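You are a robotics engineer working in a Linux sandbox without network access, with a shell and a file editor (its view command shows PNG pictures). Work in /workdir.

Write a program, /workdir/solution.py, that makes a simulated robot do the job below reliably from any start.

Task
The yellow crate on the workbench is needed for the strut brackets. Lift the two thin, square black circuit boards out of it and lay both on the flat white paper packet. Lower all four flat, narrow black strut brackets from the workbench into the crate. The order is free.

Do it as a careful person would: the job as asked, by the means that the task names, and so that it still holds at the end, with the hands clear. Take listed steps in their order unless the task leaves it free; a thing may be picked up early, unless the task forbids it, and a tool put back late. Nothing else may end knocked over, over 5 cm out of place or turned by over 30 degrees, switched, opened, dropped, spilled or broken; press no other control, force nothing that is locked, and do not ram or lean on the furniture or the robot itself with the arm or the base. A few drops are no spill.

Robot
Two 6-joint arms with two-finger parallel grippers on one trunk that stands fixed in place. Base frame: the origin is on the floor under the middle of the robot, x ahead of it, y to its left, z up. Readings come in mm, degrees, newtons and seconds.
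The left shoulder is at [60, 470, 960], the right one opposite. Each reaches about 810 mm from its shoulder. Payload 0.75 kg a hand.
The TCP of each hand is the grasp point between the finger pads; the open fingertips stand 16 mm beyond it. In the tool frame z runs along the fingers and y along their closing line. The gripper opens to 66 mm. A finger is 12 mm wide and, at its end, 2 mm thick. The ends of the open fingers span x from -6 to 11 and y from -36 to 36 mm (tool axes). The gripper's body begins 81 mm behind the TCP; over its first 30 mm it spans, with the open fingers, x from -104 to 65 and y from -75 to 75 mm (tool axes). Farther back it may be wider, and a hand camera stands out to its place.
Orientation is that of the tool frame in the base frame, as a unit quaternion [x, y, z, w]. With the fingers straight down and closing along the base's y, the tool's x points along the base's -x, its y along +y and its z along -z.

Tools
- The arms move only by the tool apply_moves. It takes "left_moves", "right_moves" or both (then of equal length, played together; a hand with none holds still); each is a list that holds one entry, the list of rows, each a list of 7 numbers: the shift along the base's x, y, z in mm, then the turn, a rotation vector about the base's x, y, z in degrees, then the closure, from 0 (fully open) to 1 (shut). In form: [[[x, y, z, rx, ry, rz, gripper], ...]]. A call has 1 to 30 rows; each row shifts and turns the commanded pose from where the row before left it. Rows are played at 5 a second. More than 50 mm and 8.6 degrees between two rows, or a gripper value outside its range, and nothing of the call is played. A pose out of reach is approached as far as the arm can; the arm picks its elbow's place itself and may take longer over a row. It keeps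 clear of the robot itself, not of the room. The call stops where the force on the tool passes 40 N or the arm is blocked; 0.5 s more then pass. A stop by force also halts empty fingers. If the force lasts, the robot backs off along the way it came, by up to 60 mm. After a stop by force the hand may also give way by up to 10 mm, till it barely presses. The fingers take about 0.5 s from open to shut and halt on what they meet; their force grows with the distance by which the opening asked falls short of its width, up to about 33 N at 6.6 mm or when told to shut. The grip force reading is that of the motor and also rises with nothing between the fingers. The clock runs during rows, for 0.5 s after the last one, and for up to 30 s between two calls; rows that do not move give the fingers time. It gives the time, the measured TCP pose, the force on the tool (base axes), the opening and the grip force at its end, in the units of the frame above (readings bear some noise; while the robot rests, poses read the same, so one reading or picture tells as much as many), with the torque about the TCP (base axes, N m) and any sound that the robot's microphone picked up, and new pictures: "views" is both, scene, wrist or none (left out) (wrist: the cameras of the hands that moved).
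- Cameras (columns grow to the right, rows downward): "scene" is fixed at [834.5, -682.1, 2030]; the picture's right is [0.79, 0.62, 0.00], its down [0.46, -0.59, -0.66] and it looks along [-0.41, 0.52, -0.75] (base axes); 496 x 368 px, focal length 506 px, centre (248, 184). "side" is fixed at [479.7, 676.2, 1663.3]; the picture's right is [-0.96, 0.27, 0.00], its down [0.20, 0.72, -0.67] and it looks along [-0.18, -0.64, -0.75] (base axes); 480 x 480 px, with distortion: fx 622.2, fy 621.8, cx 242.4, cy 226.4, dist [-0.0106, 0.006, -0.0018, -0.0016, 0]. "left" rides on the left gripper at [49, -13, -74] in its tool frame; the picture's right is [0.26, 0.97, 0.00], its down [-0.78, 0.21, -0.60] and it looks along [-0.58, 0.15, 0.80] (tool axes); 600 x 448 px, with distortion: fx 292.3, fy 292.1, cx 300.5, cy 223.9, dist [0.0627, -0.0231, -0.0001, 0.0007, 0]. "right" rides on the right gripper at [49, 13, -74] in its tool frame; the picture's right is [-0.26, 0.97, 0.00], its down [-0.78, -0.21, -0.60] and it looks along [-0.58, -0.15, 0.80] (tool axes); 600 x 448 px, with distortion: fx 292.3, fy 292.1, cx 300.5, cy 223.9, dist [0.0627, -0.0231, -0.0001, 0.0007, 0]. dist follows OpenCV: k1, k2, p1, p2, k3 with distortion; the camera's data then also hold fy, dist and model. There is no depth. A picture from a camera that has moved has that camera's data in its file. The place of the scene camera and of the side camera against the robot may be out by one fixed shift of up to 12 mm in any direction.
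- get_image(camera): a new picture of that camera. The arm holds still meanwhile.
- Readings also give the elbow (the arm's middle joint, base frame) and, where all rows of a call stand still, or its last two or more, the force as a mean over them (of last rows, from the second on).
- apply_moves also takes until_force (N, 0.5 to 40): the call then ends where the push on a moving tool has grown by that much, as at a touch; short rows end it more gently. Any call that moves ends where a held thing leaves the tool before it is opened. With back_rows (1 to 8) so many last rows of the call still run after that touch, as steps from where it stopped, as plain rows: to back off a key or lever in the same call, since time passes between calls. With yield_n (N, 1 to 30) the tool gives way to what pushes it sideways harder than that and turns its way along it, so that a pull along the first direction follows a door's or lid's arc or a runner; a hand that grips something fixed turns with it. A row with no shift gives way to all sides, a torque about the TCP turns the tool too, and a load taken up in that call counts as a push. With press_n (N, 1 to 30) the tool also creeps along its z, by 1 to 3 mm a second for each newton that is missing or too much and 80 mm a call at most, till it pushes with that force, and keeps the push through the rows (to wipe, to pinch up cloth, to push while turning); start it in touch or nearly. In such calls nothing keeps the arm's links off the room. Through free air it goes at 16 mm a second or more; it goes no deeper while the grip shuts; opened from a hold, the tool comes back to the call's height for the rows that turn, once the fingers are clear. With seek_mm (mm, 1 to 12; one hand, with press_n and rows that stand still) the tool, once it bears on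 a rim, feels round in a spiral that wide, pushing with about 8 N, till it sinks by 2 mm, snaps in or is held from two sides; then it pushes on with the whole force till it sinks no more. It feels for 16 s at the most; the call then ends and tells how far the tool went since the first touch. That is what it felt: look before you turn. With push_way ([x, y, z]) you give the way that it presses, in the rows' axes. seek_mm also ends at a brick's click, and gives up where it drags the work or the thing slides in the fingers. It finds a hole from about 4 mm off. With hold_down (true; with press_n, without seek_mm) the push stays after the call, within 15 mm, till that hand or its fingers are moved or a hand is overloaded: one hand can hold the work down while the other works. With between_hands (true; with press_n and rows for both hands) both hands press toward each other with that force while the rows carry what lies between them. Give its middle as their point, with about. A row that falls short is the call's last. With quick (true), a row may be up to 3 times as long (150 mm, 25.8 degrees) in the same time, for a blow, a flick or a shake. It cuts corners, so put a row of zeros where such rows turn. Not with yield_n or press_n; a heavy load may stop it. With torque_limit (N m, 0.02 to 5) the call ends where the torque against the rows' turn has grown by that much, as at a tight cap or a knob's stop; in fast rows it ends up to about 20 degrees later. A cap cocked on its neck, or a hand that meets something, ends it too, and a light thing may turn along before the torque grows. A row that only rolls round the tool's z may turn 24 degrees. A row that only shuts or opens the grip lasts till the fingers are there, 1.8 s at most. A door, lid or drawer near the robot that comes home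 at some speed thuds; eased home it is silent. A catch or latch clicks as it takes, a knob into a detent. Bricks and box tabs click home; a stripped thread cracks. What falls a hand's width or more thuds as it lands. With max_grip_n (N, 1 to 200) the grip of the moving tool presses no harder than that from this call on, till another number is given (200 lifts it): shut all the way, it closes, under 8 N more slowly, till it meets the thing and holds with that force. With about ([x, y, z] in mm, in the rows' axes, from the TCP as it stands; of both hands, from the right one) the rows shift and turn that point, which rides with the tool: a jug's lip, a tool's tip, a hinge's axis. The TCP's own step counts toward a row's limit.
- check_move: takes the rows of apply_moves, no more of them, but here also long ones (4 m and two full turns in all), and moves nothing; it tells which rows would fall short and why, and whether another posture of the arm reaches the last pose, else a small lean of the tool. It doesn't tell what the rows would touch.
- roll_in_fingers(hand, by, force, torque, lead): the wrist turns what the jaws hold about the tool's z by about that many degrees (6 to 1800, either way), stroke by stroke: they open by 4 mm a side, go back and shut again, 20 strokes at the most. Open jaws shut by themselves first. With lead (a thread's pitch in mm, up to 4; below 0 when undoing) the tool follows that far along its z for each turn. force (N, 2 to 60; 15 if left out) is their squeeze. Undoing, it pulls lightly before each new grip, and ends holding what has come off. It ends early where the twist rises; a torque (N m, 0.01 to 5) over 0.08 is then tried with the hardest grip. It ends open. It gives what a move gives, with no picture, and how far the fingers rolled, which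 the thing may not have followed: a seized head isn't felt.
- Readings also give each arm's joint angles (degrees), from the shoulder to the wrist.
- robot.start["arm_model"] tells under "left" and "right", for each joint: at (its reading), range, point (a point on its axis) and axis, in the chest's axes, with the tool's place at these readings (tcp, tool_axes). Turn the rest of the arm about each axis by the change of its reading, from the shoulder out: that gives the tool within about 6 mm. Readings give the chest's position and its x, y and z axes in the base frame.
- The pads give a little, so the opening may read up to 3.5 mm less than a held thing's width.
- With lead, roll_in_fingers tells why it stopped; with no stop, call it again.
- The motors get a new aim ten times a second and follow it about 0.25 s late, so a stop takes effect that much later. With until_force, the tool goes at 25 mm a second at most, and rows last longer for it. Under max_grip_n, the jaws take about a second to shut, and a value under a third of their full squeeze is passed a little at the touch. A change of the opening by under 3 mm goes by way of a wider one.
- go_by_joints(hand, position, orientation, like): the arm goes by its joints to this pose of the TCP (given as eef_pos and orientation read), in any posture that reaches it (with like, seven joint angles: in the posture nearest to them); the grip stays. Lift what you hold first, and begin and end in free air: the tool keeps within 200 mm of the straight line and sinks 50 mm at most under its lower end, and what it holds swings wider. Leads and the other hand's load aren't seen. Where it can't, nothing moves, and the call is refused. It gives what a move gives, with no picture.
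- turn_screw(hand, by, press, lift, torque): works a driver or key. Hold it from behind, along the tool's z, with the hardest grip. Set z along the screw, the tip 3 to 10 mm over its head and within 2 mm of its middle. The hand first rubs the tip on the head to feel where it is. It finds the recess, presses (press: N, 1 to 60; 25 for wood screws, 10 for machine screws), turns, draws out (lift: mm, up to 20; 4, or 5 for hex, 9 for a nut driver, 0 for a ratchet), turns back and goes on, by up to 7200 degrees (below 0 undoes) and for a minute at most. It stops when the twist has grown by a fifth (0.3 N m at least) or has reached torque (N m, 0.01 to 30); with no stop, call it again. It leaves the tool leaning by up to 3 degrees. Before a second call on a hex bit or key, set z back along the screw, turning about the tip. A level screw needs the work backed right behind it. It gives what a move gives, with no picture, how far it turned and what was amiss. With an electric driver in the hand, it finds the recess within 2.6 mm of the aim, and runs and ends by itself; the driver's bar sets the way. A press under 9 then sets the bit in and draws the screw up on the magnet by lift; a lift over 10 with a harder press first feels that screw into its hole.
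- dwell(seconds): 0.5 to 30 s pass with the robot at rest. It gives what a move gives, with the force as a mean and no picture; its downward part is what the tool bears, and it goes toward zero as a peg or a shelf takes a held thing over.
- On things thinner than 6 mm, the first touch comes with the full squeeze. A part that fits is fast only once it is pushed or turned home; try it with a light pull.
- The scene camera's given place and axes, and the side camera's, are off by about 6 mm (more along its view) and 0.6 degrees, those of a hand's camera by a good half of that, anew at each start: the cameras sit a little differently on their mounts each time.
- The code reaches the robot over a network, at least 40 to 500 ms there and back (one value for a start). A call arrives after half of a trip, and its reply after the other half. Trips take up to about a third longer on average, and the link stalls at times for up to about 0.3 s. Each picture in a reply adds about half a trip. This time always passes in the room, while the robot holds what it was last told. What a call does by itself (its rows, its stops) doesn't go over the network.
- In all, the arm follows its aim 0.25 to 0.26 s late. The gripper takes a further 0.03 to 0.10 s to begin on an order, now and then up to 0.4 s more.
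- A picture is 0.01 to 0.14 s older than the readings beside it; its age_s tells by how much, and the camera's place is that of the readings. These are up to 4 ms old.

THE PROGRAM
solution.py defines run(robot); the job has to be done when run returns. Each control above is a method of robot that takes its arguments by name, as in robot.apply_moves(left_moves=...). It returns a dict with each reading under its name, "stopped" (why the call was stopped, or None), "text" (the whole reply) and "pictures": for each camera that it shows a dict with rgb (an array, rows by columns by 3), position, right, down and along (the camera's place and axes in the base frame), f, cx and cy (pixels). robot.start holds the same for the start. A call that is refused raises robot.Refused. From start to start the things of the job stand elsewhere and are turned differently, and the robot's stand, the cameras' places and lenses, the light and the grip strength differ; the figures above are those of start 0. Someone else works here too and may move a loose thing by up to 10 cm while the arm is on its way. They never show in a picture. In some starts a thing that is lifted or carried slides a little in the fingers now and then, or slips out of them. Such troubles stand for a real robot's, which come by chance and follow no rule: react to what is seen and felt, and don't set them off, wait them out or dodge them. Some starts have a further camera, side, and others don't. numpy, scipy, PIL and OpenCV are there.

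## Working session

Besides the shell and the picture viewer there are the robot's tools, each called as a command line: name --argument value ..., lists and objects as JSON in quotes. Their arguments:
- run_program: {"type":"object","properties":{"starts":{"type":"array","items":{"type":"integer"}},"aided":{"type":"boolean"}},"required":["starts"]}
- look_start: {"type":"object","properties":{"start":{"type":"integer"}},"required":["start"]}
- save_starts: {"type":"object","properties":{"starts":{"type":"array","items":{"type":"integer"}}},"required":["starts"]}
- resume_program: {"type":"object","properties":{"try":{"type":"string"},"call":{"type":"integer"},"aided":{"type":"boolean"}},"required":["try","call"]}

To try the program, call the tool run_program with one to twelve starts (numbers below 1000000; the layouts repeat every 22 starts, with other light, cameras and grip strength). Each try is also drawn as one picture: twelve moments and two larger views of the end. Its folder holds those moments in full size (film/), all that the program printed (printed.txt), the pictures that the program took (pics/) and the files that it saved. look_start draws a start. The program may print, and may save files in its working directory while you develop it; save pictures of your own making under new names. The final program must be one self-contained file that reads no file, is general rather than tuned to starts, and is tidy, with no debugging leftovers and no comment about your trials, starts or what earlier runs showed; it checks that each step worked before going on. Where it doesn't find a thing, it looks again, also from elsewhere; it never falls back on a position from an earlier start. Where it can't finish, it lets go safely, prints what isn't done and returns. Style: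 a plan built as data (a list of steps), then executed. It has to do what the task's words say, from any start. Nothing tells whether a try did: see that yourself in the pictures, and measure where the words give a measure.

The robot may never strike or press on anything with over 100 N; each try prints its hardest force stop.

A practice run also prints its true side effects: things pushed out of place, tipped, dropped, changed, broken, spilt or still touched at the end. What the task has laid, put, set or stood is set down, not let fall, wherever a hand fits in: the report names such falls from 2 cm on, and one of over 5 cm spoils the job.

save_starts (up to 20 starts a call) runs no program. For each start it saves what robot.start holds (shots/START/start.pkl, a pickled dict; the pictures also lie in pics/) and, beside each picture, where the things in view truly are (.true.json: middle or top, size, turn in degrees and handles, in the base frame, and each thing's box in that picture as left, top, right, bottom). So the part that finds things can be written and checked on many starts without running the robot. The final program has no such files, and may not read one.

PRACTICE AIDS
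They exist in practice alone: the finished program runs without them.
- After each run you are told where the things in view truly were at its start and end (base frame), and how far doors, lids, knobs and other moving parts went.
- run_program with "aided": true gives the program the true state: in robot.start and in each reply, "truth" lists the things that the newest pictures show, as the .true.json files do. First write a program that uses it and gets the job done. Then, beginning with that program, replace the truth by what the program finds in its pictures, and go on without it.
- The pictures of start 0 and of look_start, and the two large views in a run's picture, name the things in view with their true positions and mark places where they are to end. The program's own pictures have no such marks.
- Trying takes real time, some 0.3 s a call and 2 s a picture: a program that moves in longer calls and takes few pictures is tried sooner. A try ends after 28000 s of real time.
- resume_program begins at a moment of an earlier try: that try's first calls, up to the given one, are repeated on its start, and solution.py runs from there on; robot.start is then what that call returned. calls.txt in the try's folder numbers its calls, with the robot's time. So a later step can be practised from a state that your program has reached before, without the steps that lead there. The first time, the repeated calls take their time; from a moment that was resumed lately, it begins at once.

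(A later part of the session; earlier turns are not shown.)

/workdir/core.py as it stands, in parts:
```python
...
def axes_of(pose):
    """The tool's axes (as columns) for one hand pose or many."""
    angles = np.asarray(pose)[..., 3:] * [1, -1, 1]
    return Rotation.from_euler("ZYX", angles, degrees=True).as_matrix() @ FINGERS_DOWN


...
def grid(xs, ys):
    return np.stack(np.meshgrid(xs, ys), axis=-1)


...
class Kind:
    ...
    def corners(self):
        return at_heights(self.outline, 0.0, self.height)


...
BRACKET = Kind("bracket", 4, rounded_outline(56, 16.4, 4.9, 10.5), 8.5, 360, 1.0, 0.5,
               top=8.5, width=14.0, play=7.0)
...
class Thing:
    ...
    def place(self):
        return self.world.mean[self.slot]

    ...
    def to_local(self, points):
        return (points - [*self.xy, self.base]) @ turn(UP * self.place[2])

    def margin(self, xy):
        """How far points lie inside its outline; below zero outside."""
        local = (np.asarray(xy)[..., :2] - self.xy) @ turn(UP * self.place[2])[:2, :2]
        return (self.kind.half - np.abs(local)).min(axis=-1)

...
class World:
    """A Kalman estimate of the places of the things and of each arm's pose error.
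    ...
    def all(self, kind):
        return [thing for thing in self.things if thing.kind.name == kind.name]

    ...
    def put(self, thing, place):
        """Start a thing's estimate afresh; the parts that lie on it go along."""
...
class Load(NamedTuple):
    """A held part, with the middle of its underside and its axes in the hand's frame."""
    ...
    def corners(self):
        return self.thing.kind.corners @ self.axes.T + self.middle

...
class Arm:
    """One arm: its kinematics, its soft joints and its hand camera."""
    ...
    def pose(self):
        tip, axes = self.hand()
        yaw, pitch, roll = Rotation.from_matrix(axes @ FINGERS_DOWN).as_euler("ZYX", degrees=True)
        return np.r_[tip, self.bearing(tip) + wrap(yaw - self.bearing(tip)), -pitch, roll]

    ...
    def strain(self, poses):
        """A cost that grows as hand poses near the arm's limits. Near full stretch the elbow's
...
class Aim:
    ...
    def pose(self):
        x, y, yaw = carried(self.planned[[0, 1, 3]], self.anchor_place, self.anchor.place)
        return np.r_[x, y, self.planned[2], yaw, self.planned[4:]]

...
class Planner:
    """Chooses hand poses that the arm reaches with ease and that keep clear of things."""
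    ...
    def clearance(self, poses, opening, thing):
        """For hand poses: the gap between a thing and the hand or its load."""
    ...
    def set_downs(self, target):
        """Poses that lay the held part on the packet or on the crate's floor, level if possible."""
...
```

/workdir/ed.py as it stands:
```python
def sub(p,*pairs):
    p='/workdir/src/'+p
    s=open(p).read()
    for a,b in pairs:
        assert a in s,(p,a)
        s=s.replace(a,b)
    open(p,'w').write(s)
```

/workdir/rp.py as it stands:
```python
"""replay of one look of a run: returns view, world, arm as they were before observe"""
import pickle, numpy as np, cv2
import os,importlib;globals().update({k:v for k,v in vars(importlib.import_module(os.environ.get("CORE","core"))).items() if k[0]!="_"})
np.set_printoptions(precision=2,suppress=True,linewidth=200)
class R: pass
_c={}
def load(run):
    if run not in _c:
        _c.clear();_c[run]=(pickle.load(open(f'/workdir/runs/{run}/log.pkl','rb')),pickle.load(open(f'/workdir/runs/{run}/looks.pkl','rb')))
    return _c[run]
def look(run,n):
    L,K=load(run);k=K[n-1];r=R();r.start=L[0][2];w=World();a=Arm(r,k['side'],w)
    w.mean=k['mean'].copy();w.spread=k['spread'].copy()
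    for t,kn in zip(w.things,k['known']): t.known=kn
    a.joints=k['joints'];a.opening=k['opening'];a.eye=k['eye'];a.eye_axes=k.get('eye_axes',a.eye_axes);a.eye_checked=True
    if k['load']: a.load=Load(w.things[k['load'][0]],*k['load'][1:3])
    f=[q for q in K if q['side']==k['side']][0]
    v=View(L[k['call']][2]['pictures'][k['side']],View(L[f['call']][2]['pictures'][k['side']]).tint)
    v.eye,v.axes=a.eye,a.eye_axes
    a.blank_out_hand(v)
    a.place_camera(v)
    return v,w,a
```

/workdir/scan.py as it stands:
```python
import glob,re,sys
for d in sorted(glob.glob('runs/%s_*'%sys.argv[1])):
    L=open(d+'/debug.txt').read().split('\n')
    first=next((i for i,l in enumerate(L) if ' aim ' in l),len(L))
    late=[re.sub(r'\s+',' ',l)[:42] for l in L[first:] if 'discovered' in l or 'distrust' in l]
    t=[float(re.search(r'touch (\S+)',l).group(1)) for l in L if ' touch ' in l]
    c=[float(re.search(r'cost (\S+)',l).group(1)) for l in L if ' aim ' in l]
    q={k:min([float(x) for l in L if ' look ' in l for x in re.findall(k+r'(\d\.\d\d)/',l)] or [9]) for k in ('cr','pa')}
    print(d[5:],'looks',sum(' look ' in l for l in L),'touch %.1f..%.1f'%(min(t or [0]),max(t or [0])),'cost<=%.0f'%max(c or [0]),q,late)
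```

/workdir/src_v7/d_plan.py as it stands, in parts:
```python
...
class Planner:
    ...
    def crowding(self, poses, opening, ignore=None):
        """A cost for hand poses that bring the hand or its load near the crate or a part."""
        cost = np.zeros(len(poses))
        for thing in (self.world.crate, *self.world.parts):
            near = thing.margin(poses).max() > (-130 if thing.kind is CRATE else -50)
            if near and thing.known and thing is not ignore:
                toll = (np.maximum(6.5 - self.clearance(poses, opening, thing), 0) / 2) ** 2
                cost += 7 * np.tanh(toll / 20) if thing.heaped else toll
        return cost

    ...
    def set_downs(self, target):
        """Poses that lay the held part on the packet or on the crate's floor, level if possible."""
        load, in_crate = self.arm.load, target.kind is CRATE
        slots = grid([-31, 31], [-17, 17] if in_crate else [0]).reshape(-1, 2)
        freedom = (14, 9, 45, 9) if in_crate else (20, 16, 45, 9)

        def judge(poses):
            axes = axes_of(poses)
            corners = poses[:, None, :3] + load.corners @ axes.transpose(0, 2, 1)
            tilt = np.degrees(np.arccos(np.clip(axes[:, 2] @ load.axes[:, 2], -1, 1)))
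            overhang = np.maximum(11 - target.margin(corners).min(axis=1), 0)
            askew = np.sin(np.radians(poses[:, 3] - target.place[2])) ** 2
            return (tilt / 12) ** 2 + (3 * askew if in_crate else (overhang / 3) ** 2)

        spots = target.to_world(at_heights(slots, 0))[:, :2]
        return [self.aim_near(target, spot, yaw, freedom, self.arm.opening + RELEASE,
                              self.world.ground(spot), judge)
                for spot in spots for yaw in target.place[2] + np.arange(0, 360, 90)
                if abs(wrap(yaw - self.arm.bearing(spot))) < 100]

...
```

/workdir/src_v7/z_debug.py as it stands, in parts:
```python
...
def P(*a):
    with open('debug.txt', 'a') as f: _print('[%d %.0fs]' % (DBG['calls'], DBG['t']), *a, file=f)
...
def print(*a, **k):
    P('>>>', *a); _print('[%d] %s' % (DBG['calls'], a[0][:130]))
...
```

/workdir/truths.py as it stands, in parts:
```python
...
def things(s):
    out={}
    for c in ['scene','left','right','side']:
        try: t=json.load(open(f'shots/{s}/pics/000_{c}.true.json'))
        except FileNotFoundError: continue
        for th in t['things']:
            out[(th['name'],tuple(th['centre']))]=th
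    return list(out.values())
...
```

```bash
cd /workdir && python3 scan.py 042 | cut -c1-200; cat > t44.py <<'E'
from rp import *
import sys
for run in sys.argv[1:]:
    L,K=load(run)
    ns=[n+1 for n,k in enumerate(K) if k['load'] and k['load'][0]>=4]
    print(run)
    seen=set()
    for n in ns:
        i=K[n-1]['load'][0]
        if i in seen: continue
        seen.add(i)
        v,w,a=look(run,n);P=Planner(a);a.opening=14
        aims=sorted(P.set_downs(w.crate),key=lambda x:x.cost)
        out=[]
        for x in aims[:5]:
            p=x.pose[None];loc=w.crate.to_local(x.pose[:3])
            out.append('(%d,%d y%d l%d r%d) c%.1f s%.1f g%.1f'%(loc[0],loc[1],x.pose[3],x.pose[4],x.pose[5],x.cost,a.strain(p)[0],P.clearance(p,x.opening,w.crate)[0]))
        print(' ',np.round(a.load.middle),' | '.join(out))
E
python3 t44.py 042_start212 041_start203 042_start221 042_start217 042_start228
```

```text
042_start212 looks 43 touch -3.3..7.1 cost<=7 {'cr': 0.83, 'pa': 0.82} []
042_start213 looks 43 touch -1.9..1.2 cost<=3 {'cr': 0.84, 'pa': 0.85} []
042_start214 looks 43 touch -3.7..0.5 cost<=4 {'cr': 0.85, 'pa': 0.83} []
042_start215 looks 43 touch -4.7..4.0 cost<=7 {'cr': 0.8, 'pa': 0.81} []
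042_start216 looks 43 touch -5.0..0.5 cost<=5 {'cr': 0.83, 'pa': 0.77} []
042_start217 looks 43 touch -2.0..8.2 cost<=8 {'cr': 0.82, 'pa': 0.78} []
042_start218 looks 43 touch -3.5..9.0 cost<=8 {'cr': 0.7, 'pa': 0.71} []
042_start219 looks 43 touch -4.6..1.0 cost<=3 {'cr': 0.77, 'pa': 0.69} []
042_start220 looks 43 touch -1.1..0.7 cost<=3 {'cr': 0.86, 'pa': 0.66} []
042_start221 looks 43 touch -6.9..6.7 cost<=7 {'cr': 0.82, 'pa': 0.8} []
042_start228 looks 49 touch -5.0..9.1 cost<=9 {'cr': 0.82, 'pa': 0.83} []
042_start242 looks 43 touch -1.2..0.7 cost<=4 {'cr': 0.85, 'pa': 0.68} []
042_start212
  [1. 0. 1.] (28,-12 y1 l8 r-1) c0.7 s0.1 g6.3 | (-25,13 y1 l5 r2) c0.8 s0.0 g6.3 | (-26,-13 y0 l5 r-3) c0.8 s0.0 g6.5 | (26,13 y4 l10 r3) c0.9 s0.1 g6.7 | (26,9 y47 l11 r0) c3.2 s0.0 g6.0
  [-4.  0.  1.] (-24,13 y0 l7 r2) c0.9 s0.0 g6.2 | (27,17 y0 l11 r6) c1.4 s0.0 g6.0 | (-36,-9 y0 l0 r-2) c3.0 s0.0 g5.2 | (-28,12 y90 l9 r2) c3.4 s0.0 g6.1 | (-29,-11 y92 l6 r3) c3.7 s0.0 g6.2
  [-1.  0.  1.] (-33,-17 y2 l1 r-7) c2.3 s0.0 g5.5 | (25,-12 y2 l11 r-2) c7.4 s0.0 g6.5 | (-23,12 y4 l5 r2) c7.5 s0.0 g6.2 | (27,14 y0 l10 r3) c8.2 s0.3 g6.1 | (-29,-11 y92 l5 r3) c10.2 s0.0 g6.0
  [1. 0. 1.] (31,-13 y0 l13 r-2) c7.2 s0.0 g6.2 | (-24,13 y1 l4 r2) c7.5 s0.0 g6.2 | (27,14 y0 l13 r3) c7.9 s0.1 g6.3 | (-32,-18 y0 l1 r-7) c8.9 s0.0 g4.9 | (29,11 y89 l10 r-3) c10.4 s0.0 g6.2
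041_start203
  [0. 0. 1.] (28,-12 y2 l8 r-1) c0.8 s0.2 g6.3 | (-25,13 y2 l5 r2) c0.8 s0.0 g6.3 | (-26,-13 y1 l5 r-3) c0.8 s0.0 g6.6 | (26,12 y5 l10 r2) c1.0 s0.2 g6.3 | (26,9 y47 l10 r0) c3.3 s0.0 g5.9
  [-4.  0.  1.] (-24,13 y1 l7 r2) c0.9 s0.0 g6.2 | (27,17 y0 l11 r6) c1.4 s0.0 g6.0 | (-35,-10 y1 l0 r-4) c2.5 s0.0 g6.2 | (-28,13 y92 l9 r2) c3.4 s0.0 g6.0 | (-29,-11 y94 l6 r3) c3.7 s0.0 g6.1
  [ 1. -0.  0.] (-32,-16 y1 l1 r-5) c2.1 s0.0 g5.3 | (26,-12 y2 l11 r-1) c7.4 s0.0 g6.3 | (-23,12 y4 l6 r2) c7.5 s0.0 g6.0 | (31,15 y1 l11 r4) c7.6 s0.2 g6.5 | (-27,16 y90 l7 r2) c10.2 s0.0 g6.4
  [-0. -0.  1.] (31,-13 y0 l13 r-1) c7.4 s0.0 g6.1 | (-25,12 y1 l6 r2) c7.5 s0.0 g6.6 | (34,8 y22 l10 r0) c7.6 s0.3 g5.0 | (-33,-18 y0 l0 r-6) c8.8 s0.1 g5.0 | (29,12 y91 l12 r-3) c10.4 s0.0 g6.3
042_start221
  [ 1. -0.  1.] (29,-12 y1 l8 r-1) c0.6 s0.0 g6.7 | (27,12 y3 l9 r2) c0.7 s0.1 g6.4 | (-26,-13 y0 l5 r-3) c0.7 s0.0 g6.5 | (-24,13 y1 l7 r2) c0.8 s0.0 g6.4 | (26,9 y47 l11 r0) c3.2 s0.0 g6.1
  [-4.  0.  2.] (-24,13 y0 l7 r2) c0.8 s0.0 g6.2 | (27,17 y0 l10 r6) c1.5 s0.0 g6.1 | (-29,12 y90 l10 r3) c3.5 s0.0 g6.4 | (-29,-11 y93 l6 r3) c3.8 s0.0 g6.3 | (-36,-14 y0 l0 r-7) c4.0 s0.0 g5.4
  [ 1. -0.  1.] (-35,-13 y0 l-8 r-2) c4.7 s0.2 g5.2 | (29,-12 y1 l10 r-1) c7.1 s0.0 g6.4 | (-23,12 y3 l6 r2) c7.4 s0.0 g6.3 | (33,14 y0 l12 r2) c7.8 s0.1 g5.7 | (-27,16 y90 l7 r1) c10.2 s0.0 g6.4
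  [1. 0. 1.] (28,-13 y1 l13 r-2) c7.0 s0.0 g7.0 | (-23,13 y0 l2 r1) c7.5 s0.0 g6.3 | (25,15 y0 l12 r3) c8.3 s0.0 g5.6 | (-33,-16 y0 l1 r-5) c8.7 s0.0 g4.9 | (26,-13 y89 l5 r-2) c10.7 s0.0 g6.4
042_start217
  [-0.  0.  1.] (-23,13 y3 l9 r4) c1.3 s0.2 g6.0 | (-20,-14 y2 l11 r-3) c1.5 s0.1 g5.5 | (28,11 y13 l16 r7) c2.9 s0.3 g6.3 | (-27,-10 y93 l8 r2) c3.9 s0.1 g5.8 | (-27,11 y92 l12 r1) c3.9 s0.2 g6.1
  [ 5. -0. -0.] (-21,17 y2 l10 r7) c2.2 s0.0 g6.1 | (26,11 y5 l16 r9) c3.3 s0.4 g6.2 | (27,4 y86 l18 r-3) c6.0 s0.4 g5.7 | (43,-14 y4 l25 r-2) c6.1 s0.2 g5.0 | (30,-4 y94 l13 r-8) c6.1 s0.5 g6.8
  [-2.  0.  1.] (28,10 y12 l16 r7) c3.8 s0.3 g6.0 | (28,4 y89 l17 r-4) c6.3 s0.3 g5.5 | (33,-4 y93 l14 r-8) c6.8 s0.3 g5.8 | (-19,-14 y2 l12 r-3) c8.5 s0.2 g6.0 | (-25,18 y1 l7 r7) c8.7 s0.1 g5.5
  [-1. -0.  1.] (-26,-10 y4 l6 r-1) c8.1 s0.4 g6.1 | (38,-15 y3 l25 r-3) c9.0 s0.2 g4.3 | (28,11 y12 l16 r7) c9.6 s0.3 g6.0 | (-32,15 y3 l3 r6) c10.7 s1.3 g5.3 | (28,4 y90 l17 r-5) c13.0 s0.3 g5.8
042_start228
  [ 0. -0.  0.] (-22,13 y0 l9 r5) c1.8 s0.4 g7.1 | (-19,-14 y0 l12 r-3) c2.2 s0.5 g5.8 | (29,11 y8 l17 r8) c3.6 s0.3 g6.3 | (-26,-7 y91 l9 r1) c4.1 s0.1 g6.2 | (-26,6 y89 l12 r0) c4.4 s0.2 g6.4
  [-4.  0.  1.] (-24,-15 y1 l9 r-3) c2.5 s0.5 g4.4 | (28,-7 y90 l11 r-9) c5.7 s0.4 g6.6 | (28,8 y6 l16 r8) c6.0 s0.4 g5.7 | (29,2 y86 l18 r-3) c6.2 s0.4 g5.2 | (28,-15 y2 l17 r-4) c6.8 s5.2 g5.6
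  [-7.  0.  5.] (28,3 y84 l18 r-3) c5.7 s0.3 g5.5 | (32,-3 y90 l14 r-7) c6.4 s0.3 g6.0 | (20,10 y32 l14 r1) c8.2 s1.9 g4.2 | (-18,13 y2 l13 r3) c9.3 s0.2 g6.7 | (-25,-15 y0 l10 r-3) c9.3 s0.6 g4.3
  [-4.  0.  1.] (-20,13 y6 l10 r4) c8.5 s0.2 g6.6 | (-21,-16 y3 l10 r-4) c9.1 s0.5 g5.5 | (32,-3 y87 l13 r-8) c13.7 s0.4 g5.0 | (31,3 y89 l19 r-3) c14.1 s0.4 g4.0 | (-28,15 y91 l12 r1) c15.0 s0.3 g4.4
```

```bash
cd /workdir && python3 - <<'E'
from ed import sub
sub('d_plan.py',
("""        slots = grid([-31, 31], [-17, 17] if in_crate else [0]).reshape(-1, 2)
""","""        slots = grid([-31, 31], [-17, 17] if in_crate else [0]).reshape(-1, 2)
        import os; SC = eval(os.environ.get('SC', '(3,3,4)'))
"""),
("""            return (tilt / 12) ** 2 + (3 * askew if in_crate else (overhang / 3) ** 2)
""","""            inward = np.maximum(slots[-1] - np.abs(target.to_local(corners.mean(axis=1))[:, :2]), 0)
            cramping = SC[2] * np.tanh(((inward / SC[:2]) ** 2).sum(axis=1) / SC[2])
            return (tilt / 12) ** 2 + (3 * askew + cramping if in_crate else (overhang / 3) ** 2)
"""),
("cost += 7 * np.tanh(toll / 20) if thing.heaped else toll","import os; HS = eval(os.environ.get('HS', '(7,20)')); cost += HS[0] * np.tanh(toll / HS[1]) if thing.heaped else toll"))
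E
python3 mk.py; cat > t45.py <<'E'
"""four ideal placements in a row for each run: overlaps, least gap to the crate, most strain"""
from rp import *
import sys,glob,copy
C='/workdir/v/place_cases.pkl'
if not os.path.exists(C):
    cases=[]
    for d in sorted(glob.glob('runs/041_*')+glob.glob('runs/042_*')):
        run=d[5:];L,K=load(run);first={}
        for n,k in enumerate(K):
            if k['load'] and k['load'][0]>=4: first.setdefault(k['load'][0],(n+1,k['load']))
        n=min(x[0] for x in first.values());st=dict(L[0][2])
        cases.append((run,st,K[n-1],[x[1] for x in first.values()]))
    pickle.dump(cases,open(C,'wb'))
res=[]
for run,st,k,loads in pickle.load(open(C,'rb'))[::int(os.environ.get('STEP',1))]:
    r=R();r.start=st;w=World();a=Arm(r,k['side'],w);w.mean=k['mean'].copy();a.joints=k['joints'];a.opening=14
    for t in w.things: t.known=t.kind.name!='bracket'
    P=Planner(a);rows=[]
    for i,mid,ax in loads:
        t=w.things[i];a.load=Load(t,mid,ax)
        x=min(P.set_downs(w.crate),key=lambda x:x.cost);p=x.pose
        near=min([P.clearance(p[None],x.opening,o)[0] for o in w.all(BRACKET) if o.known] or [99])
        axes=axes_of(p);al=axes@ax[:,0]
        w.put(t,np.r_[(p[:3]+axes@mid)[:2],np.degrees(np.arctan2(al[1],al[0]))])
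        rows.append([x.cost,near,P.clearance(p[None],x.opening,w.crate)[0],a.strain(p[None])[0],abs(p[5]),*w.crate.to_local(np.r_[t.xy,905])[:2]])
    rows=np.array(rows);res.append(rows)
    if 'V' in os.environ: print(run[9:],' '.join('(%d,%d) c%.0f n%.0f'%(q[5],q[6],q[0],q[1]) for q in rows))
res=np.array(res)
print(os.environ.get('SC'),os.environ.get('HS'),'runs',len(res),'overlap',(res[...,1].min(1)<1).sum(),'tight',(res[...,1].min(1)<3.5).sum(),'cost max %.1f'%res[...,0].max(),'gap mean %.1f min %.1f'%(res[...,2].mean(),res[...,2].min()),'strain max %.1f'%res[...,3].max(),'roll mean %.1f'%res[...,4].mean())
E
time SC='(3,3,0.001)' python3 t45.py; (SC='(3,3,4)' python3 t45.py & SC='(3,3,4)' HS='(11,30)' python3 t45.py; wait)
```

```text
(3,3,0.001) None runs 24 overlap 14 tight 18 cost max 9.2 gap mean 5.9 min 3.6 strain max 1.6 roll mean 3.4
(3,3,4) (11,30) runs 24 overlap 1 tight 2 cost max 13.5 gap mean 5.8 min 2.2 strain max 5.0 roll mean 5.3
(3,3,4) None runs 24 overlap 1 tight 2 cost max 12.4 gap mean 5.8 min 3.3 strain max 4.6 roll mean 5.3
real	0m54.691s
user	0m53.392s
sys	0m1.020s
```

```bash
cd /workdir && (SC='(4,3,2)' python3 t45.py & SC='(5,4,2)' python3 t45.py; wait); (SC='(4,3,3)' python3 t45.py & V=1 SC='(4,4,2.5)' python3 t45.py; wait)
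```

```text
(4,3,2) None runs 24 overlap 3 tight 4 cost max 12.0 gap mean 5.9 min 3.4 strain max 0.9 roll mean 5.0
(5,4,2) None runs 24 overlap 2 tight 3 cost max 12.0 gap mean 5.9 min 4.0 strain max 1.1 roll mean 5.0
(4,3,3) None runs 24 overlap 0 tight 2 cost max 9.7 gap mean 5.8 min 3.6 strain max 4.3 roll mean 5.2
200 (31,16) c1 n99 (31,-17) c1 n6 (-31,-15) c1 n6 (-31,16) c2 n6
201 (30,16) c1 n99 (31,-16) c1 n6 (-31,-15) c1 n7 (-31,17) c2 n6
202 (30,13) c1 n99 (30,-19) c2 n6 (-32,15) c2 n6 (-32,-16) c2 n6
203 (30,16) c1 n99 (31,-16) c1 n6 (-30,-15) c1 n6 (-32,16) c2 n6
204 (-31,16) c2 n99 (31,16) c1 n7 (-30,-16) c1 n7 (32,-15) c2 n7
205 (31,15) c1 n99 (31,-16) c1 n6 (-31,-14) c2 n6 (-32,15) c2 n6
206 (-26,13) c4 n99 (-23,-11) c7 n2 (31,12) c7 n7 (-18,18) c12 n-8
207 (31,16) c1 n99 (32,-16) c1 n6 (-30,-16) c1 n7 (-31,15) c2 n6
208 (30,16) c1 n99 (32,-17) c1 n7 (-30,-15) c2 n6 (-31,15) c2 n6
209 (31,15) c1 n99 (32,-16) c1 n6 (-31,-14) c1 n7 (-32,16) c2 n6
210 (-30,16) c2 n99 (32,17) c3 n6 (-30,-15) c2 n6 (32,-15) c4 n6
211 (32,16) c1 n99 (32,-16) c1 n6 (-30,-15) c1 n6 (-32,17) c2 n7
212 (30,16) c1 n99 (31,-16) c1 n6 (-31,-16) c2 n6 (-31,15) c2 n6
213 (31,15) c1 n99 (32,-17) c1 n6 (-30,-16) c1 n7 (-31,15) c1 n6
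214 (32,-14) c1 n99 (-32,15) c1 n15 (31,16) c1 n5 (-30,-17) c2 n6
215 (30,16) c1 n99 (30,-15) c1 n6 (-31,-16) c2 n5 (-31,15) c1 n6
216 (31,16) c1 n99 (-31,-16) c1 n17 (32,-16) c1 n7 (-31,16) c1 n6
217 (-26,-15) c3 n99 (-31,16) c2 n6 (31,12) c4 n5 (35,-15) c6 n5
218 (30,16) c1 n99 (31,-16) c1 n6 (-31,-14) c2 n6 (-32,16) c2 n6
219 (32,16) c1 n99 (-32,-16) c1 n16 (32,-14) c1 n6 (-32,17) c2 n8
220 (-32,-16) c1 n99 (-30,16) c1 n8 (31,-16) c1 n8 (32,14) c2 n7
221 (31,16) c1 n99 (31,-16) c1 n6 (-31,15) c1 n6 (-31,-15) c1 n6
228 (-25,13) c4 n99 (31,-15) c7 n14 (28,16) c10 n2 (-30,-13) c8 n4
242 (-32,-16) c1 n99 (-30,16) c1 n8 (31,-16) c1 n8 (32,16) c1 n7
(4,4,2.5) None runs 24 overlap 1 tight 2 cost max 12.5 gap mean 5.9 min 3.3 strain max 4.3 roll mean 5.0
```

```bash
cd /workdir && cp src_v7/d_plan.py src/d_plan.py && python3 - <<'E'
from ed import sub
sub('d_plan.py',
('''        """Poses that lay the held part on the packet or on the crate's floor, level if possible."""''',
'''        """Poses that lay the held part on the packet or on the crate's floor, level if possible.
        In the crate it keeps to one corner, to leave room for the others."""'''),
("""            overhang = np.maximum(11 - target.margin(corners).min(axis=1), 0)
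            askew = np.sin(np.radians(poses[:, 3] - target.place[2])) ** 2
            return (tilt / 12) ** 2 + (3 * askew if in_crate else (overhang / 3) ** 2)
""","""            if not in_crate:
                overhang = np.maximum(11 - target.margin(corners).min(axis=1), 0)
                return (tilt / 12) ** 2 + (overhang / 3) ** 2
            askew = np.sin(np.radians(poses[:, 3] - target.place[2])) ** 2
            inward = np.maximum(slots[-1] - np.abs(target.to_local(corners.mean(axis=1))[:, :2]), 0)
            return (tilt / 12) ** 2 + 3 * askew + 2 * np.tanh(((inward / [7, 5.6]) ** 2).sum(axis=1))
"""))
E
python3 mk.py z_debug; python3 t45.py
```

```text
None None runs 24 overlap 2 tight 3 cost max 12.0 gap mean 5.9 min 4.0 strain max 1.1 roll mean 5.0
```

run_program --starts '[308,309,310,311,312,313,315,316,320,322,327,338]'

```text
start 308: the program ran to its end; ended at 296 s after 173 calls; force stops 0; side effects: none; picture: runs/043_start308/film.png
truly, at the start (base frame, mm): square sensor board middle [272.0, 173.0, 907.0], turned -45.0 degrees; white packet middle [522.0, 255.0, 902.0], turned -113.0 degrees; square sensor board middle [307.0, 208.0, 908.0], turned -45.0 degrees; strut bracket middle [410.0, 123.0, 904.0], turned -174.0 degrees; yellow crate middle [289.0, 190.0, 936.0], turned -45.0 degrees; strut bracket middle [432.0, 164.0, 904.0], turned -81.0 degrees; strut bracket middle [462.0, 132.0, 904.0], turned -82.0 degrees; strut bracket middle [442.0, 79.0, 904.0], turned -79.0 degrees; nut bag middle [364.0, 341.0, 909.0], turned -18.0 degrees; lock nut middle [400.0, 317.0, 902.0], turned -45.0 degrees; round pod lid middle [616.0, 449.0, 1014.0], turned -17.0 degrees; parachute pod middle [616.0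, 449.0, 955.0], turned -17.0 degrees
truly, at the end (base frame, mm): square sensor board middle [547.0, 243.0, 907.0], turned 68.0 degrees; white packet middle [521.0, 253.0, 902.0], turned -113.0 degrees; square sensor board middle [494.0, 263.0, 907.0], turned 67.0 degrees; strut bracket middle [324.0, 198.0, 908.0], turned -133.0 degrees; yellow crate middle [291.0, 186.0, 935.0], turned -44.0 degrees; strut bracket middle [256.0, 174.0, 908.0], turned -135.0 degrees; strut bracket middle [304.0, 222.0, 908.0], turned 46.0 degrees; strut bracket middle [279.0, 151.0, 908.0], turned -134.0 degrees; nut bag middle [364.0, 341.0, 909.0], turned -18.0 degrees; lock nut middle [399.0, 329.0, 902.0], turned -25.0 degrees; lock nut middle [400.0, 317.0, 902.0], turned -45.0 degrees; round pod lid middle [616.0, 449.0, 1014.0], turned -17.0 degrees; parachute pod middle [616.0, 449.0, 955.0], turned -17.0 degrees
[173] The job is done.

start 309: the program ran to its end; ended at 306 s after 181 calls; force stops 0; side effects: none; picture: runs/043_start309/film.png
truly, at the start (base frame, mm): square sensor board middle [414.0, -70.0, 907.0], turned -90.0 degrees; white packet middle [627.0, -196.0, 902.0], turned -108.0 degrees; square sensor board middle [465.0, -70.0, 908.0], turned -90.0 degrees; strut bracket middle [477.0, -203.0, 904.0], turned 141.0 degrees; yellow crate middle [439.0, -70.0, 936.0], turned -90.0 degrees; strut bracket middle [522.0, -190.0, 904.0], turned -126.0 degrees; strut bracket middle [520.0, -234.0, 904.0], turned -127.0 degrees; strut bracket middle [469.0, -257.0, 904.0], turned -124.0 degrees
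truly, at the end (base frame, mm): square sensor board middle [644.0, -212.0, 907.0], turned -50.0 degrees; white packet middle [626.0, -194.0, 902.0], turned -108.0 degrees; square sensor board middle [598.0, -190.0, 907.0], turned -37.0 degrees; strut bracket middle [406.0, -52.0, 908.0], turned -179.0 degrees; yellow crate middle [439.0, -66.0, 935.0], turned -89.0 degrees; strut bracket middle [404.0, -84.0, 908.0], turned -179.0 degrees; strut bracket middle [473.0, -80.0, 908.0], turned -177.0 degrees; strut bracket middle [468.0, -51.0, 908.0], turned -180.0 degrees
[181] The job is done.

start 310: the program ran to its end; ended at 344 s after 185 calls; force stops 0; side effects: none; picture: runs/043_start310/film.png
truly, at the start (base frame, mm): square sensor board middle [364.0, -20.0, 907.0], turned -90.0 degrees; white packet middle [566.0, -156.0, 902.0], turned -179.0 degrees; square sensor board middle [415.0, -20.0, 908.0], turned -90.0 degrees; strut bracket middle [427.0, -153.0, 904.0], turned 141.0 degrees; yellow crate middle [389.0, -20.0, 936.0], turned -90.0 degrees; strut bracket middle [472.0, -140.0, 904.0], turned -126.0 degrees; strut bracket middle [470.0, -183.0, 904.0], turned -127.0 degrees; strut bracket middle [419.0, -206.0, 904.0], turned -124.0 degrees; nut bag middle [548.0, 34.0, 909.0], turned -63.0 degrees
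truly, at the end (base frame, mm): square sensor board middle [555.0, -130.0, 907.0], turned -76.0 degrees; white packet middle [566.0, -156.0, 902.0], turned -179.0 degrees; square sensor board middle [565.0, -189.0, 907.0], turned -83.0 degrees; strut bracket middle [423.0, -31.0, 908.0], turned -179.0 degrees; yellow crate middle [389.0, -18.0, 935.0], turned -88.0 degrees; strut bracket middle [358.0, -3.0, 908.0], turned -177.0 degrees; strut bracket middle [421.0, 1.0, 908.0], turned -169.0 degrees; strut bracket middle [361.0, -31.0, 908.0], turned -179.0 degrees; hex driver middle [372.0, -757.0, 909.0], turned 73.0 degrees; hex driver middle [489.0, -765.0, 908.0], turned 4.0 degrees; cap screw middle [445.0, -813.0, 915.0], turned 55.0 degrees
[185] The job is done.

start 311: the program ran to its end; ended at 311 s after 177 calls; force stops 0; side effects: none; picture: runs/043_start311/film.png
truly, at the start (base frame, mm): square sensor board middle [364.0, -20.0, 907.0], turned -90.0 degrees; white packet middle [588.0, -145.0, 902.0], turned 19.0 degrees; square sensor board middle [415.0, -20.0, 908.0], turned -90.0 degrees; strut bracket middle [427.0, -153.0, 904.0], turned 141.0 degrees; yellow crate middle [389.0, -20.0, 936.0], turned -90.0 degrees; strut bracket middle [472.0, -140.0, 904.0], turned -126.0 degrees; strut bracket middle [470.0, -184.0, 904.0], turned -127.0 degrees; strut bracket middle [419.0, -207.0, 904.0], turned -124.0 degrees; nut bag middle [548.0, 34.0, 909.0], turned -63.0 degrees
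truly, at the end (base frame, mm): square sensor board middle [565.0, -125.0, 907.0], turned -63.0 degrees; white packet middle [589.0, -146.0, 902.0], turned 19.0 degrees; square sensor board middle [595.0, -177.0, 907.0], turned -69.0 degrees; strut bracket middle [358.0, -4.0, 908.0], turned -179.0 degrees; yellow crate middle [389.0, -19.0, 935.0], turned -89.0 degrees; strut bracket middle [359.0, -35.0, 908.0], turned -178.0 degrees; strut bracket middle [421.0, -33.0, 908.0], turned -179.0 degrees; strut bracket middle [420.0, -1.0, 908.0], turned -177.0 degrees; hex driver middle [372.0, -757.0, 909.0], turned 73.0 degrees; hex driver middle [489.0, -766.0, 908.0], turned 4.0 degrees
[177] The job is done.

start 312: the program ran to its end; ended at 310 s after 188 calls; force stops 0; side effects: none; picture: runs/043_start312/film.png
truly, at the start (base frame, mm): square sensor board middle [364.0, -70.0, 907.0], turned -90.0 degrees; white packet middle [565.0, -202.0, 902.0], turned -173.0 degrees; square sensor board middle [415.0, -70.0, 908.0], turned -90.0 degrees; strut bracket middle [427.0, -203.0, 904.0], turned 141.0 degrees; yellow crate middle [389.0, -70.0, 936.0], turned -90.0 degrees; strut bracket middle [472.0, -190.0, 904.0], turned -126.0 degrees; strut bracket middle [470.0, -233.0, 904.0], turned -127.0 degrees; strut bracket middle [419.0, -256.0, 904.0], turned -124.0 degrees
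truly, at the end (base frame, mm): square sensor board middle [559.0, -173.0, 907.0], turned -77.0 degrees; white packet middle [565.0, -201.0, 902.0], turned -173.0 degrees; square sensor board middle [567.0, -232.0, 907.0], turned -82.0 degrees; strut bracket middle [359.0, -80.0, 908.0], turned 179.0 degrees; yellow crate middle [388.0, -64.0, 935.0], turned -90.0 degrees; strut bracket middle [357.0, -45.0, 908.0], turned 180.0 degrees; strut bracket middle [420.0, -80.0, 908.0], turned -177.0 degrees; strut bracket middle [419.0, -49.0, 908.0], turned -178.0 degrees; cap screw middle [438.0, -782.0, 902.0], turned 111.0 degrees
[188] The job is done.

start 313: the program ran to its end; ended at 304 s after 183 calls; force stops 0; side effects: none; picture: runs/043_start313/film.png
truly, at the start (base frame, mm): square sensor board middle [364.0, -20.0, 907.0], turned -90.0 degrees; white packet middle [563.0, -225.0, 902.0], turned 9.0 degrees; square sensor board middle [415.0, -20.0, 908.0], turned -90.0 degrees; strut bracket middle [427.0, -153.0, 904.0], turned 141.0 degrees; yellow crate middle [389.0, -20.0, 936.0], turned -90.0 degrees; strut bracket middle [472.0, -140.0, 904.0], turned -126.0 degrees; strut bracket middle [470.0, -184.0, 904.0], turned -127.0 degrees; strut bracket middle [419.0, -207.0, 904.0], turned -124.0 degrees; nut bag middle [548.0, 34.0, 909.0], turned -63.0 degrees
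truly, at the end (base frame, mm): square sensor board middle [552.0, -198.0, 907.0], turned -77.0 degrees; white packet middle [563.0, -227.0, 902.0], turned 9.0 degrees; square sensor board middle [566.0, -257.0, 907.0], turned -79.0 degrees; strut bracket middle [355.0, -30.0, 908.0], turned -179.0 degrees; yellow crate middle [387.0, -12.0, 935.0], turned -87.0 degrees; strut bracket middle [358.0, 4.0, 908.0], turned -176.0 degrees; strut bracket middle [418.0, -28.0, 908.0], turned -179.0 degrees; strut bracket middle [418.0, 5.0, 908.0], turned -177.0 degrees; hex driver middle [372.0, -757.0, 909.0], turned 73.0 degrees; hex driver middle [489.0, -766.0, 908.0], turned 4.0 degrees
[183] The job is done.

start 315: the program ran to its end; ended at 296 s after 183 calls; force stops 0; side effects: none; picture: runs/043_start315/film.png
truly, at the start (base frame, mm): square sensor board middle [364.0, -20.0, 907.0], turned -90.0 degrees; white packet middle [580.0, -156.0, 902.0], turned 108.0 degrees; square sensor board middle [415.0, -20.0, 908.0], turned -90.0 degrees; strut bracket middle [427.0, -153.0, 904.0], turned 141.0 degrees; yellow crate middle [389.0, -20.0, 936.0], turned -90.0 degrees; strut bracket middle [472.0, -140.0, 904.0], turned -126.0 degrees; strut bracket middle [470.0, -183.0, 904.0], turned -127.0 degrees; strut bracket middle [419.0, -206.0, 904.0], turned -124.0 degrees; nut bag middle [548.0, 34.0, 909.0], turned -63.0 degrees
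truly, at the end (base frame, mm): square sensor board middle [602.0, -152.0, 907.0], turned -68.0 degrees; white packet middle [581.0, -158.0, 902.0], turned 108.0 degrees; square sensor board middle [554.0, -164.0, 907.0], turned -68.0 degrees; strut bracket middle [356.0, -31.0, 908.0], turned 180.0 degrees; yellow crate middle [387.0, -16.0, 935.0], turned -90.0 degrees; strut bracket middle [355.0, 3.0, 908.0], turned 179.0 degrees; strut bracket middle [418.0, -30.0, 908.0], turned -179.0 degrees; strut bracket middle [416.0, 2.0, 908.0], turned -180.0 degrees; cap screw middle [438.0, -732.0, 902.0], turned 111.0 degrees; hex driver middle [372.0, -757.0, 909.0], turned 73.0 degrees; hex driver middle [489.0, -765.0, 908.0], turned 4.0 degrees; cap screw middle [447.0, -798.0, 919.0], turned -84.0 degrees; cap screw middle [450.0, -805.0, 918.0], turned 120.0 degrees; cap screw middle [445.0, -813.0, 915.0], turned 55.0 degrees; cap screw middle [454.0, -813.0, 918.0], turned 80.0 degrees; cap screw middle [451.0, -820.0, 920.0], turned 82.0 degrees
[183] The job is done.

start 316: the program ran to its end; ended at 346 s after 205 calls; force stops 0; side effects: none; picture: runs/043_start316/film.png
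truly, at the start (base frame, mm): square sensor board middle [414.0, 30.0, 907.0], turned -90.0 degrees; white packet middle [635.0, -160.0, 902.0], turned -172.0 degrees; square sensor board middle [465.0, 30.0, 908.0], turned -90.0 degrees; strut bracket middle [477.0, -103.0, 904.0], turned 141.0 degrees; yellow crate middle [439.0, 30.0, 936.0], turned -90.0 degrees; strut bracket middle [522.0, -90.0, 904.0], turned -126.0 degrees; strut bracket middle [520.0, -134.0, 904.0], turned -127.0 degrees; strut bracket middle [469.0, -157.0, 904.0], turned -124.0 degrees
truly, at the end (base frame, mm): square sensor board middle [624.0, -193.0, 907.0], turned -74.0 degrees; white packet middle [636.0, -163.0, 902.0], turned -172.0 degrees; square sensor board middle [618.0, -141.0, 907.0], turned -70.0 degrees; strut bracket middle [421.0, 13.0, 917.0], turned 3.0 degrees; yellow crate middle [442.0, 27.0, 935.0], turned -88.0 degrees; strut bracket middle [473.0, 39.0, 908.0], turned -97.0 degrees; strut bracket middle [423.0, 13.0, 908.0], turned -177.0 degrees; strut bracket middle [421.0, 44.0, 908.0], turned -176.0 degrees; hex driver middle [422.0, -707.0, 909.0], turned 73.0 degrees; screw drawer middle [538.0, -757.0, 923.0], turned -76.0 degrees
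[205] The job is done.

start 320: the program ran to its end; ended at 300 s after 187 calls; force stops 0; side effects: none; picture: runs/043_start320/film.png
truly, at the start (base frame, mm): square sensor board middle [414.0, -20.0, 907.0], turned -90.0 degrees; white packet middle [627.0, -188.0, 902.0], turned -148.0 degrees; square sensor board middle [465.0, -20.0, 908.0], turned -90.0 degrees; strut bracket middle [477.0, -153.0, 904.0], turned 141.0 degrees; yellow crate middle [439.0, -20.0, 936.0], turned -90.0 degrees; strut bracket middle [522.0, -140.0, 904.0], turned -126.0 degrees; strut bracket middle [520.0, -184.0, 904.0], turned -127.0 degrees; strut bracket middle [469.0, -207.0, 904.0], turned -124.0 degrees
truly, at the end (base frame, mm): square sensor board middle [596.0, -171.0, 907.0], turned -57.0 degrees; white packet middle [627.0, -187.0, 902.0], turned -148.0 degrees; square sensor board middle [631.0, -218.0, 907.0], turned -63.0 degrees; strut bracket middle [474.0, -42.0, 908.0], turned -178.0 degrees; yellow crate middle [438.0, -27.0, 935.0], turned -86.0 degrees; strut bracket middle [414.0, -42.0, 908.0], turned -175.0 degrees; strut bracket middle [473.0, -5.0, 908.0], turned -168.0 degrees; strut bracket middle [405.0, -13.0, 908.0], turned -176.0 degrees; hex driver middle [422.0, -757.0, 909.0], turned 73.0 degrees; hex driver middle [539.0, -766.0, 908.0], turned 4.0 degrees
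[187] The job is done.

start 322: the program ran to its end; ended at 677 s after 354 calls; force stops 0; side effects: none; picture: runs/043_start322/film.png
truly, at the start (base frame, mm): square sensor board middle [364.0, -20.0, 907.0], turned -90.0 degrees; white packet middle [586.0, -168.0, 902.0], turned 53.0 degrees; square sensor board middle [415.0, -20.0, 908.0], turned -90.0 degrees; strut bracket middle [427.0, -153.0, 904.0], turned 141.0 degrees; yellow crate middle [389.0, -20.0, 936.0], turned -90.0 degrees; strut bracket middle [472.0, -140.0, 904.0], turned -126.0 degrees; strut bracket middle [470.0, -184.0, 904.0], turned -127.0 degrees; strut bracket middle [419.0, -207.0, 904.0], turned -124.0 degrees; nut bag middle [548.0, 34.0, 909.0], turned -63.0 degrees
truly, at the end (base frame, mm): square sensor board middle [599.0, -193.0, 907.0], turned 42.0 degrees; white packet middle [586.0, -166.0, 902.0], turned 53.0 degrees; square sensor board middle [562.0, -147.0, 907.0], turned -43.0 degrees; strut bracket middle [352.0, -4.0, 908.0], turned 178.0 degrees; yellow crate middle [387.0, -19.0, 935.0], turned -89.0 degrees; strut bracket middle [415.0, -2.0, 908.0], turned -177.0 degrees; strut bracket middle [417.0, -34.0, 908.0], turned -178.0 degrees; strut bracket middle [356.0, -35.0, 908.0], turned -178.0 degrees; hex driver middle [372.0, -757.0, 909.0], turned 73.0 degrees; hex driver middle [489.0, -766.0, 908.0], turned 4.0 degrees; cap screw middle [445.0, -813.0, 915.0], turned 55.0 degrees
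[61] lay board 2 on the packet: stopped in row 15 (right hand): the held thing left the tool; the commanded pose is now the measured on
[79] lay board 2 on the packet: stopped in row 11 (right hand): the held thing left the tool; the commanded pose is now the measured on
[109] lay board 2 on the packet: no board is to be seen
[136] lay board 2 on the packet: no board is to be seen
[163] lay board 2 on the packet: no board is to be seen
[180] lay board 2 on the packet: the hand has no room at the board
[213] lay board 2 on the packet: the board keeps turning up elsewhere
[354] The job is done.

start 327: the program ran to its end; ended at 332 s after 192 calls; force stops 0; side effects: none; picture: runs/043_start327/film.png
truly, at the start (base frame, mm): square sensor board middle [414.0, -20.0, 907.0], turned -90.0 degrees; white packet middle [601.0, -222.0, 902.0], turned 176.0 degrees; square sensor board middle [465.0, -20.0, 908.0], turned -90.0 degrees; strut bracket middle [477.0, -153.0, 904.0], turned 141.0 degrees; yellow crate middle [439.0, -20.0, 936.0], turned -90.0 degrees; strut bracket middle [522.0, -140.0, 904.0], turned -126.0 degrees; strut bracket middle [520.0, -183.0, 904.0], turned -127.0 degrees; strut bracket middle [469.0, -206.0, 904.0], turned -124.0 degrees
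truly, at the end (base frame, mm): square sensor board middle [593.0, -254.0, 907.0], turned -90.0 degrees; white packet middle [602.0, -224.0, 902.0], turned 176.0 degrees; square sensor board middle [592.0, -197.0, 907.0], turned -85.0 degrees; strut bracket middle [414.0, -39.0, 917.0], turned -176.0 degrees; yellow crate middle [439.0, -21.0, 935.0], turned -87.0 degrees; strut bracket middle [466.0, -10.0, 908.0], turned -165.0 degrees; strut bracket middle [423.0, -38.0, 908.0], turned -178.0 degrees; strut bracket middle [412.0, -3.0, 908.0], turned -174.0 degrees; hex driver middle [422.0, -757.0, 909.0], turned 73.0 degrees; hex driver middle [539.0, -765.0, 908.0], turned 4.0 degrees
[192] The job is done.

start 338: the program ran to its end; ended at 344 s after 210 calls; force stops 0; side effects: none; picture: runs/043_start338/film.png
truly, at the start (base frame, mm): square sensor board middle [414.0, 30.0, 907.0], turned -90.0 degrees; white packet middle [635.0, -160.0, 902.0], turned -172.0 degrees; square sensor board middle [465.0, 30.0, 908.0], turned -90.0 degrees; strut bracket middle [477.0, -103.0, 904.0], turned 141.0 degrees; yellow crate middle [439.0, 30.0, 936.0], turned -90.0 degrees; strut bracket middle [522.0, -90.0, 904.0], turned -126.0 degrees; strut bracket middle [520.0, -134.0, 904.0], turned -127.0 degrees; strut bracket middle [469.0, -157.0, 904.0], turned -124.0 degrees; nut bag middle [598.0, 84.0, 909.0], turned -63.0 degrees
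truly, at the end (base frame, mm): square sensor board middle [625.0, -194.0, 907.0], turned -76.0 degrees; white packet middle [636.0, -163.0, 902.0], turned -172.0 degrees; square sensor board middle [621.0, -137.0, 907.0], turned -73.0 degrees; strut bracket middle [475.0, 10.0, 908.0], turned 0.0 degrees; yellow crate middle [440.0, 27.0, 935.0], turned -90.0 degrees; strut bracket middle [422.0, 49.0, 908.0], turned -154.0 degrees; strut bracket middle [472.0, 46.0, 908.0], turned -164.0 degrees; strut bracket middle [416.0, 19.0, 908.0], turned -178.0 degrees; hex driver middle [422.0, -707.0, 909.0], turned 73.0 degrees; hex driver middle [539.0, -716.0, 908.0], turned 4.0 degrees; screw drawer middle [538.0, -757.0, 923.0], turned -76.0 degrees
[210] The job is done.
```

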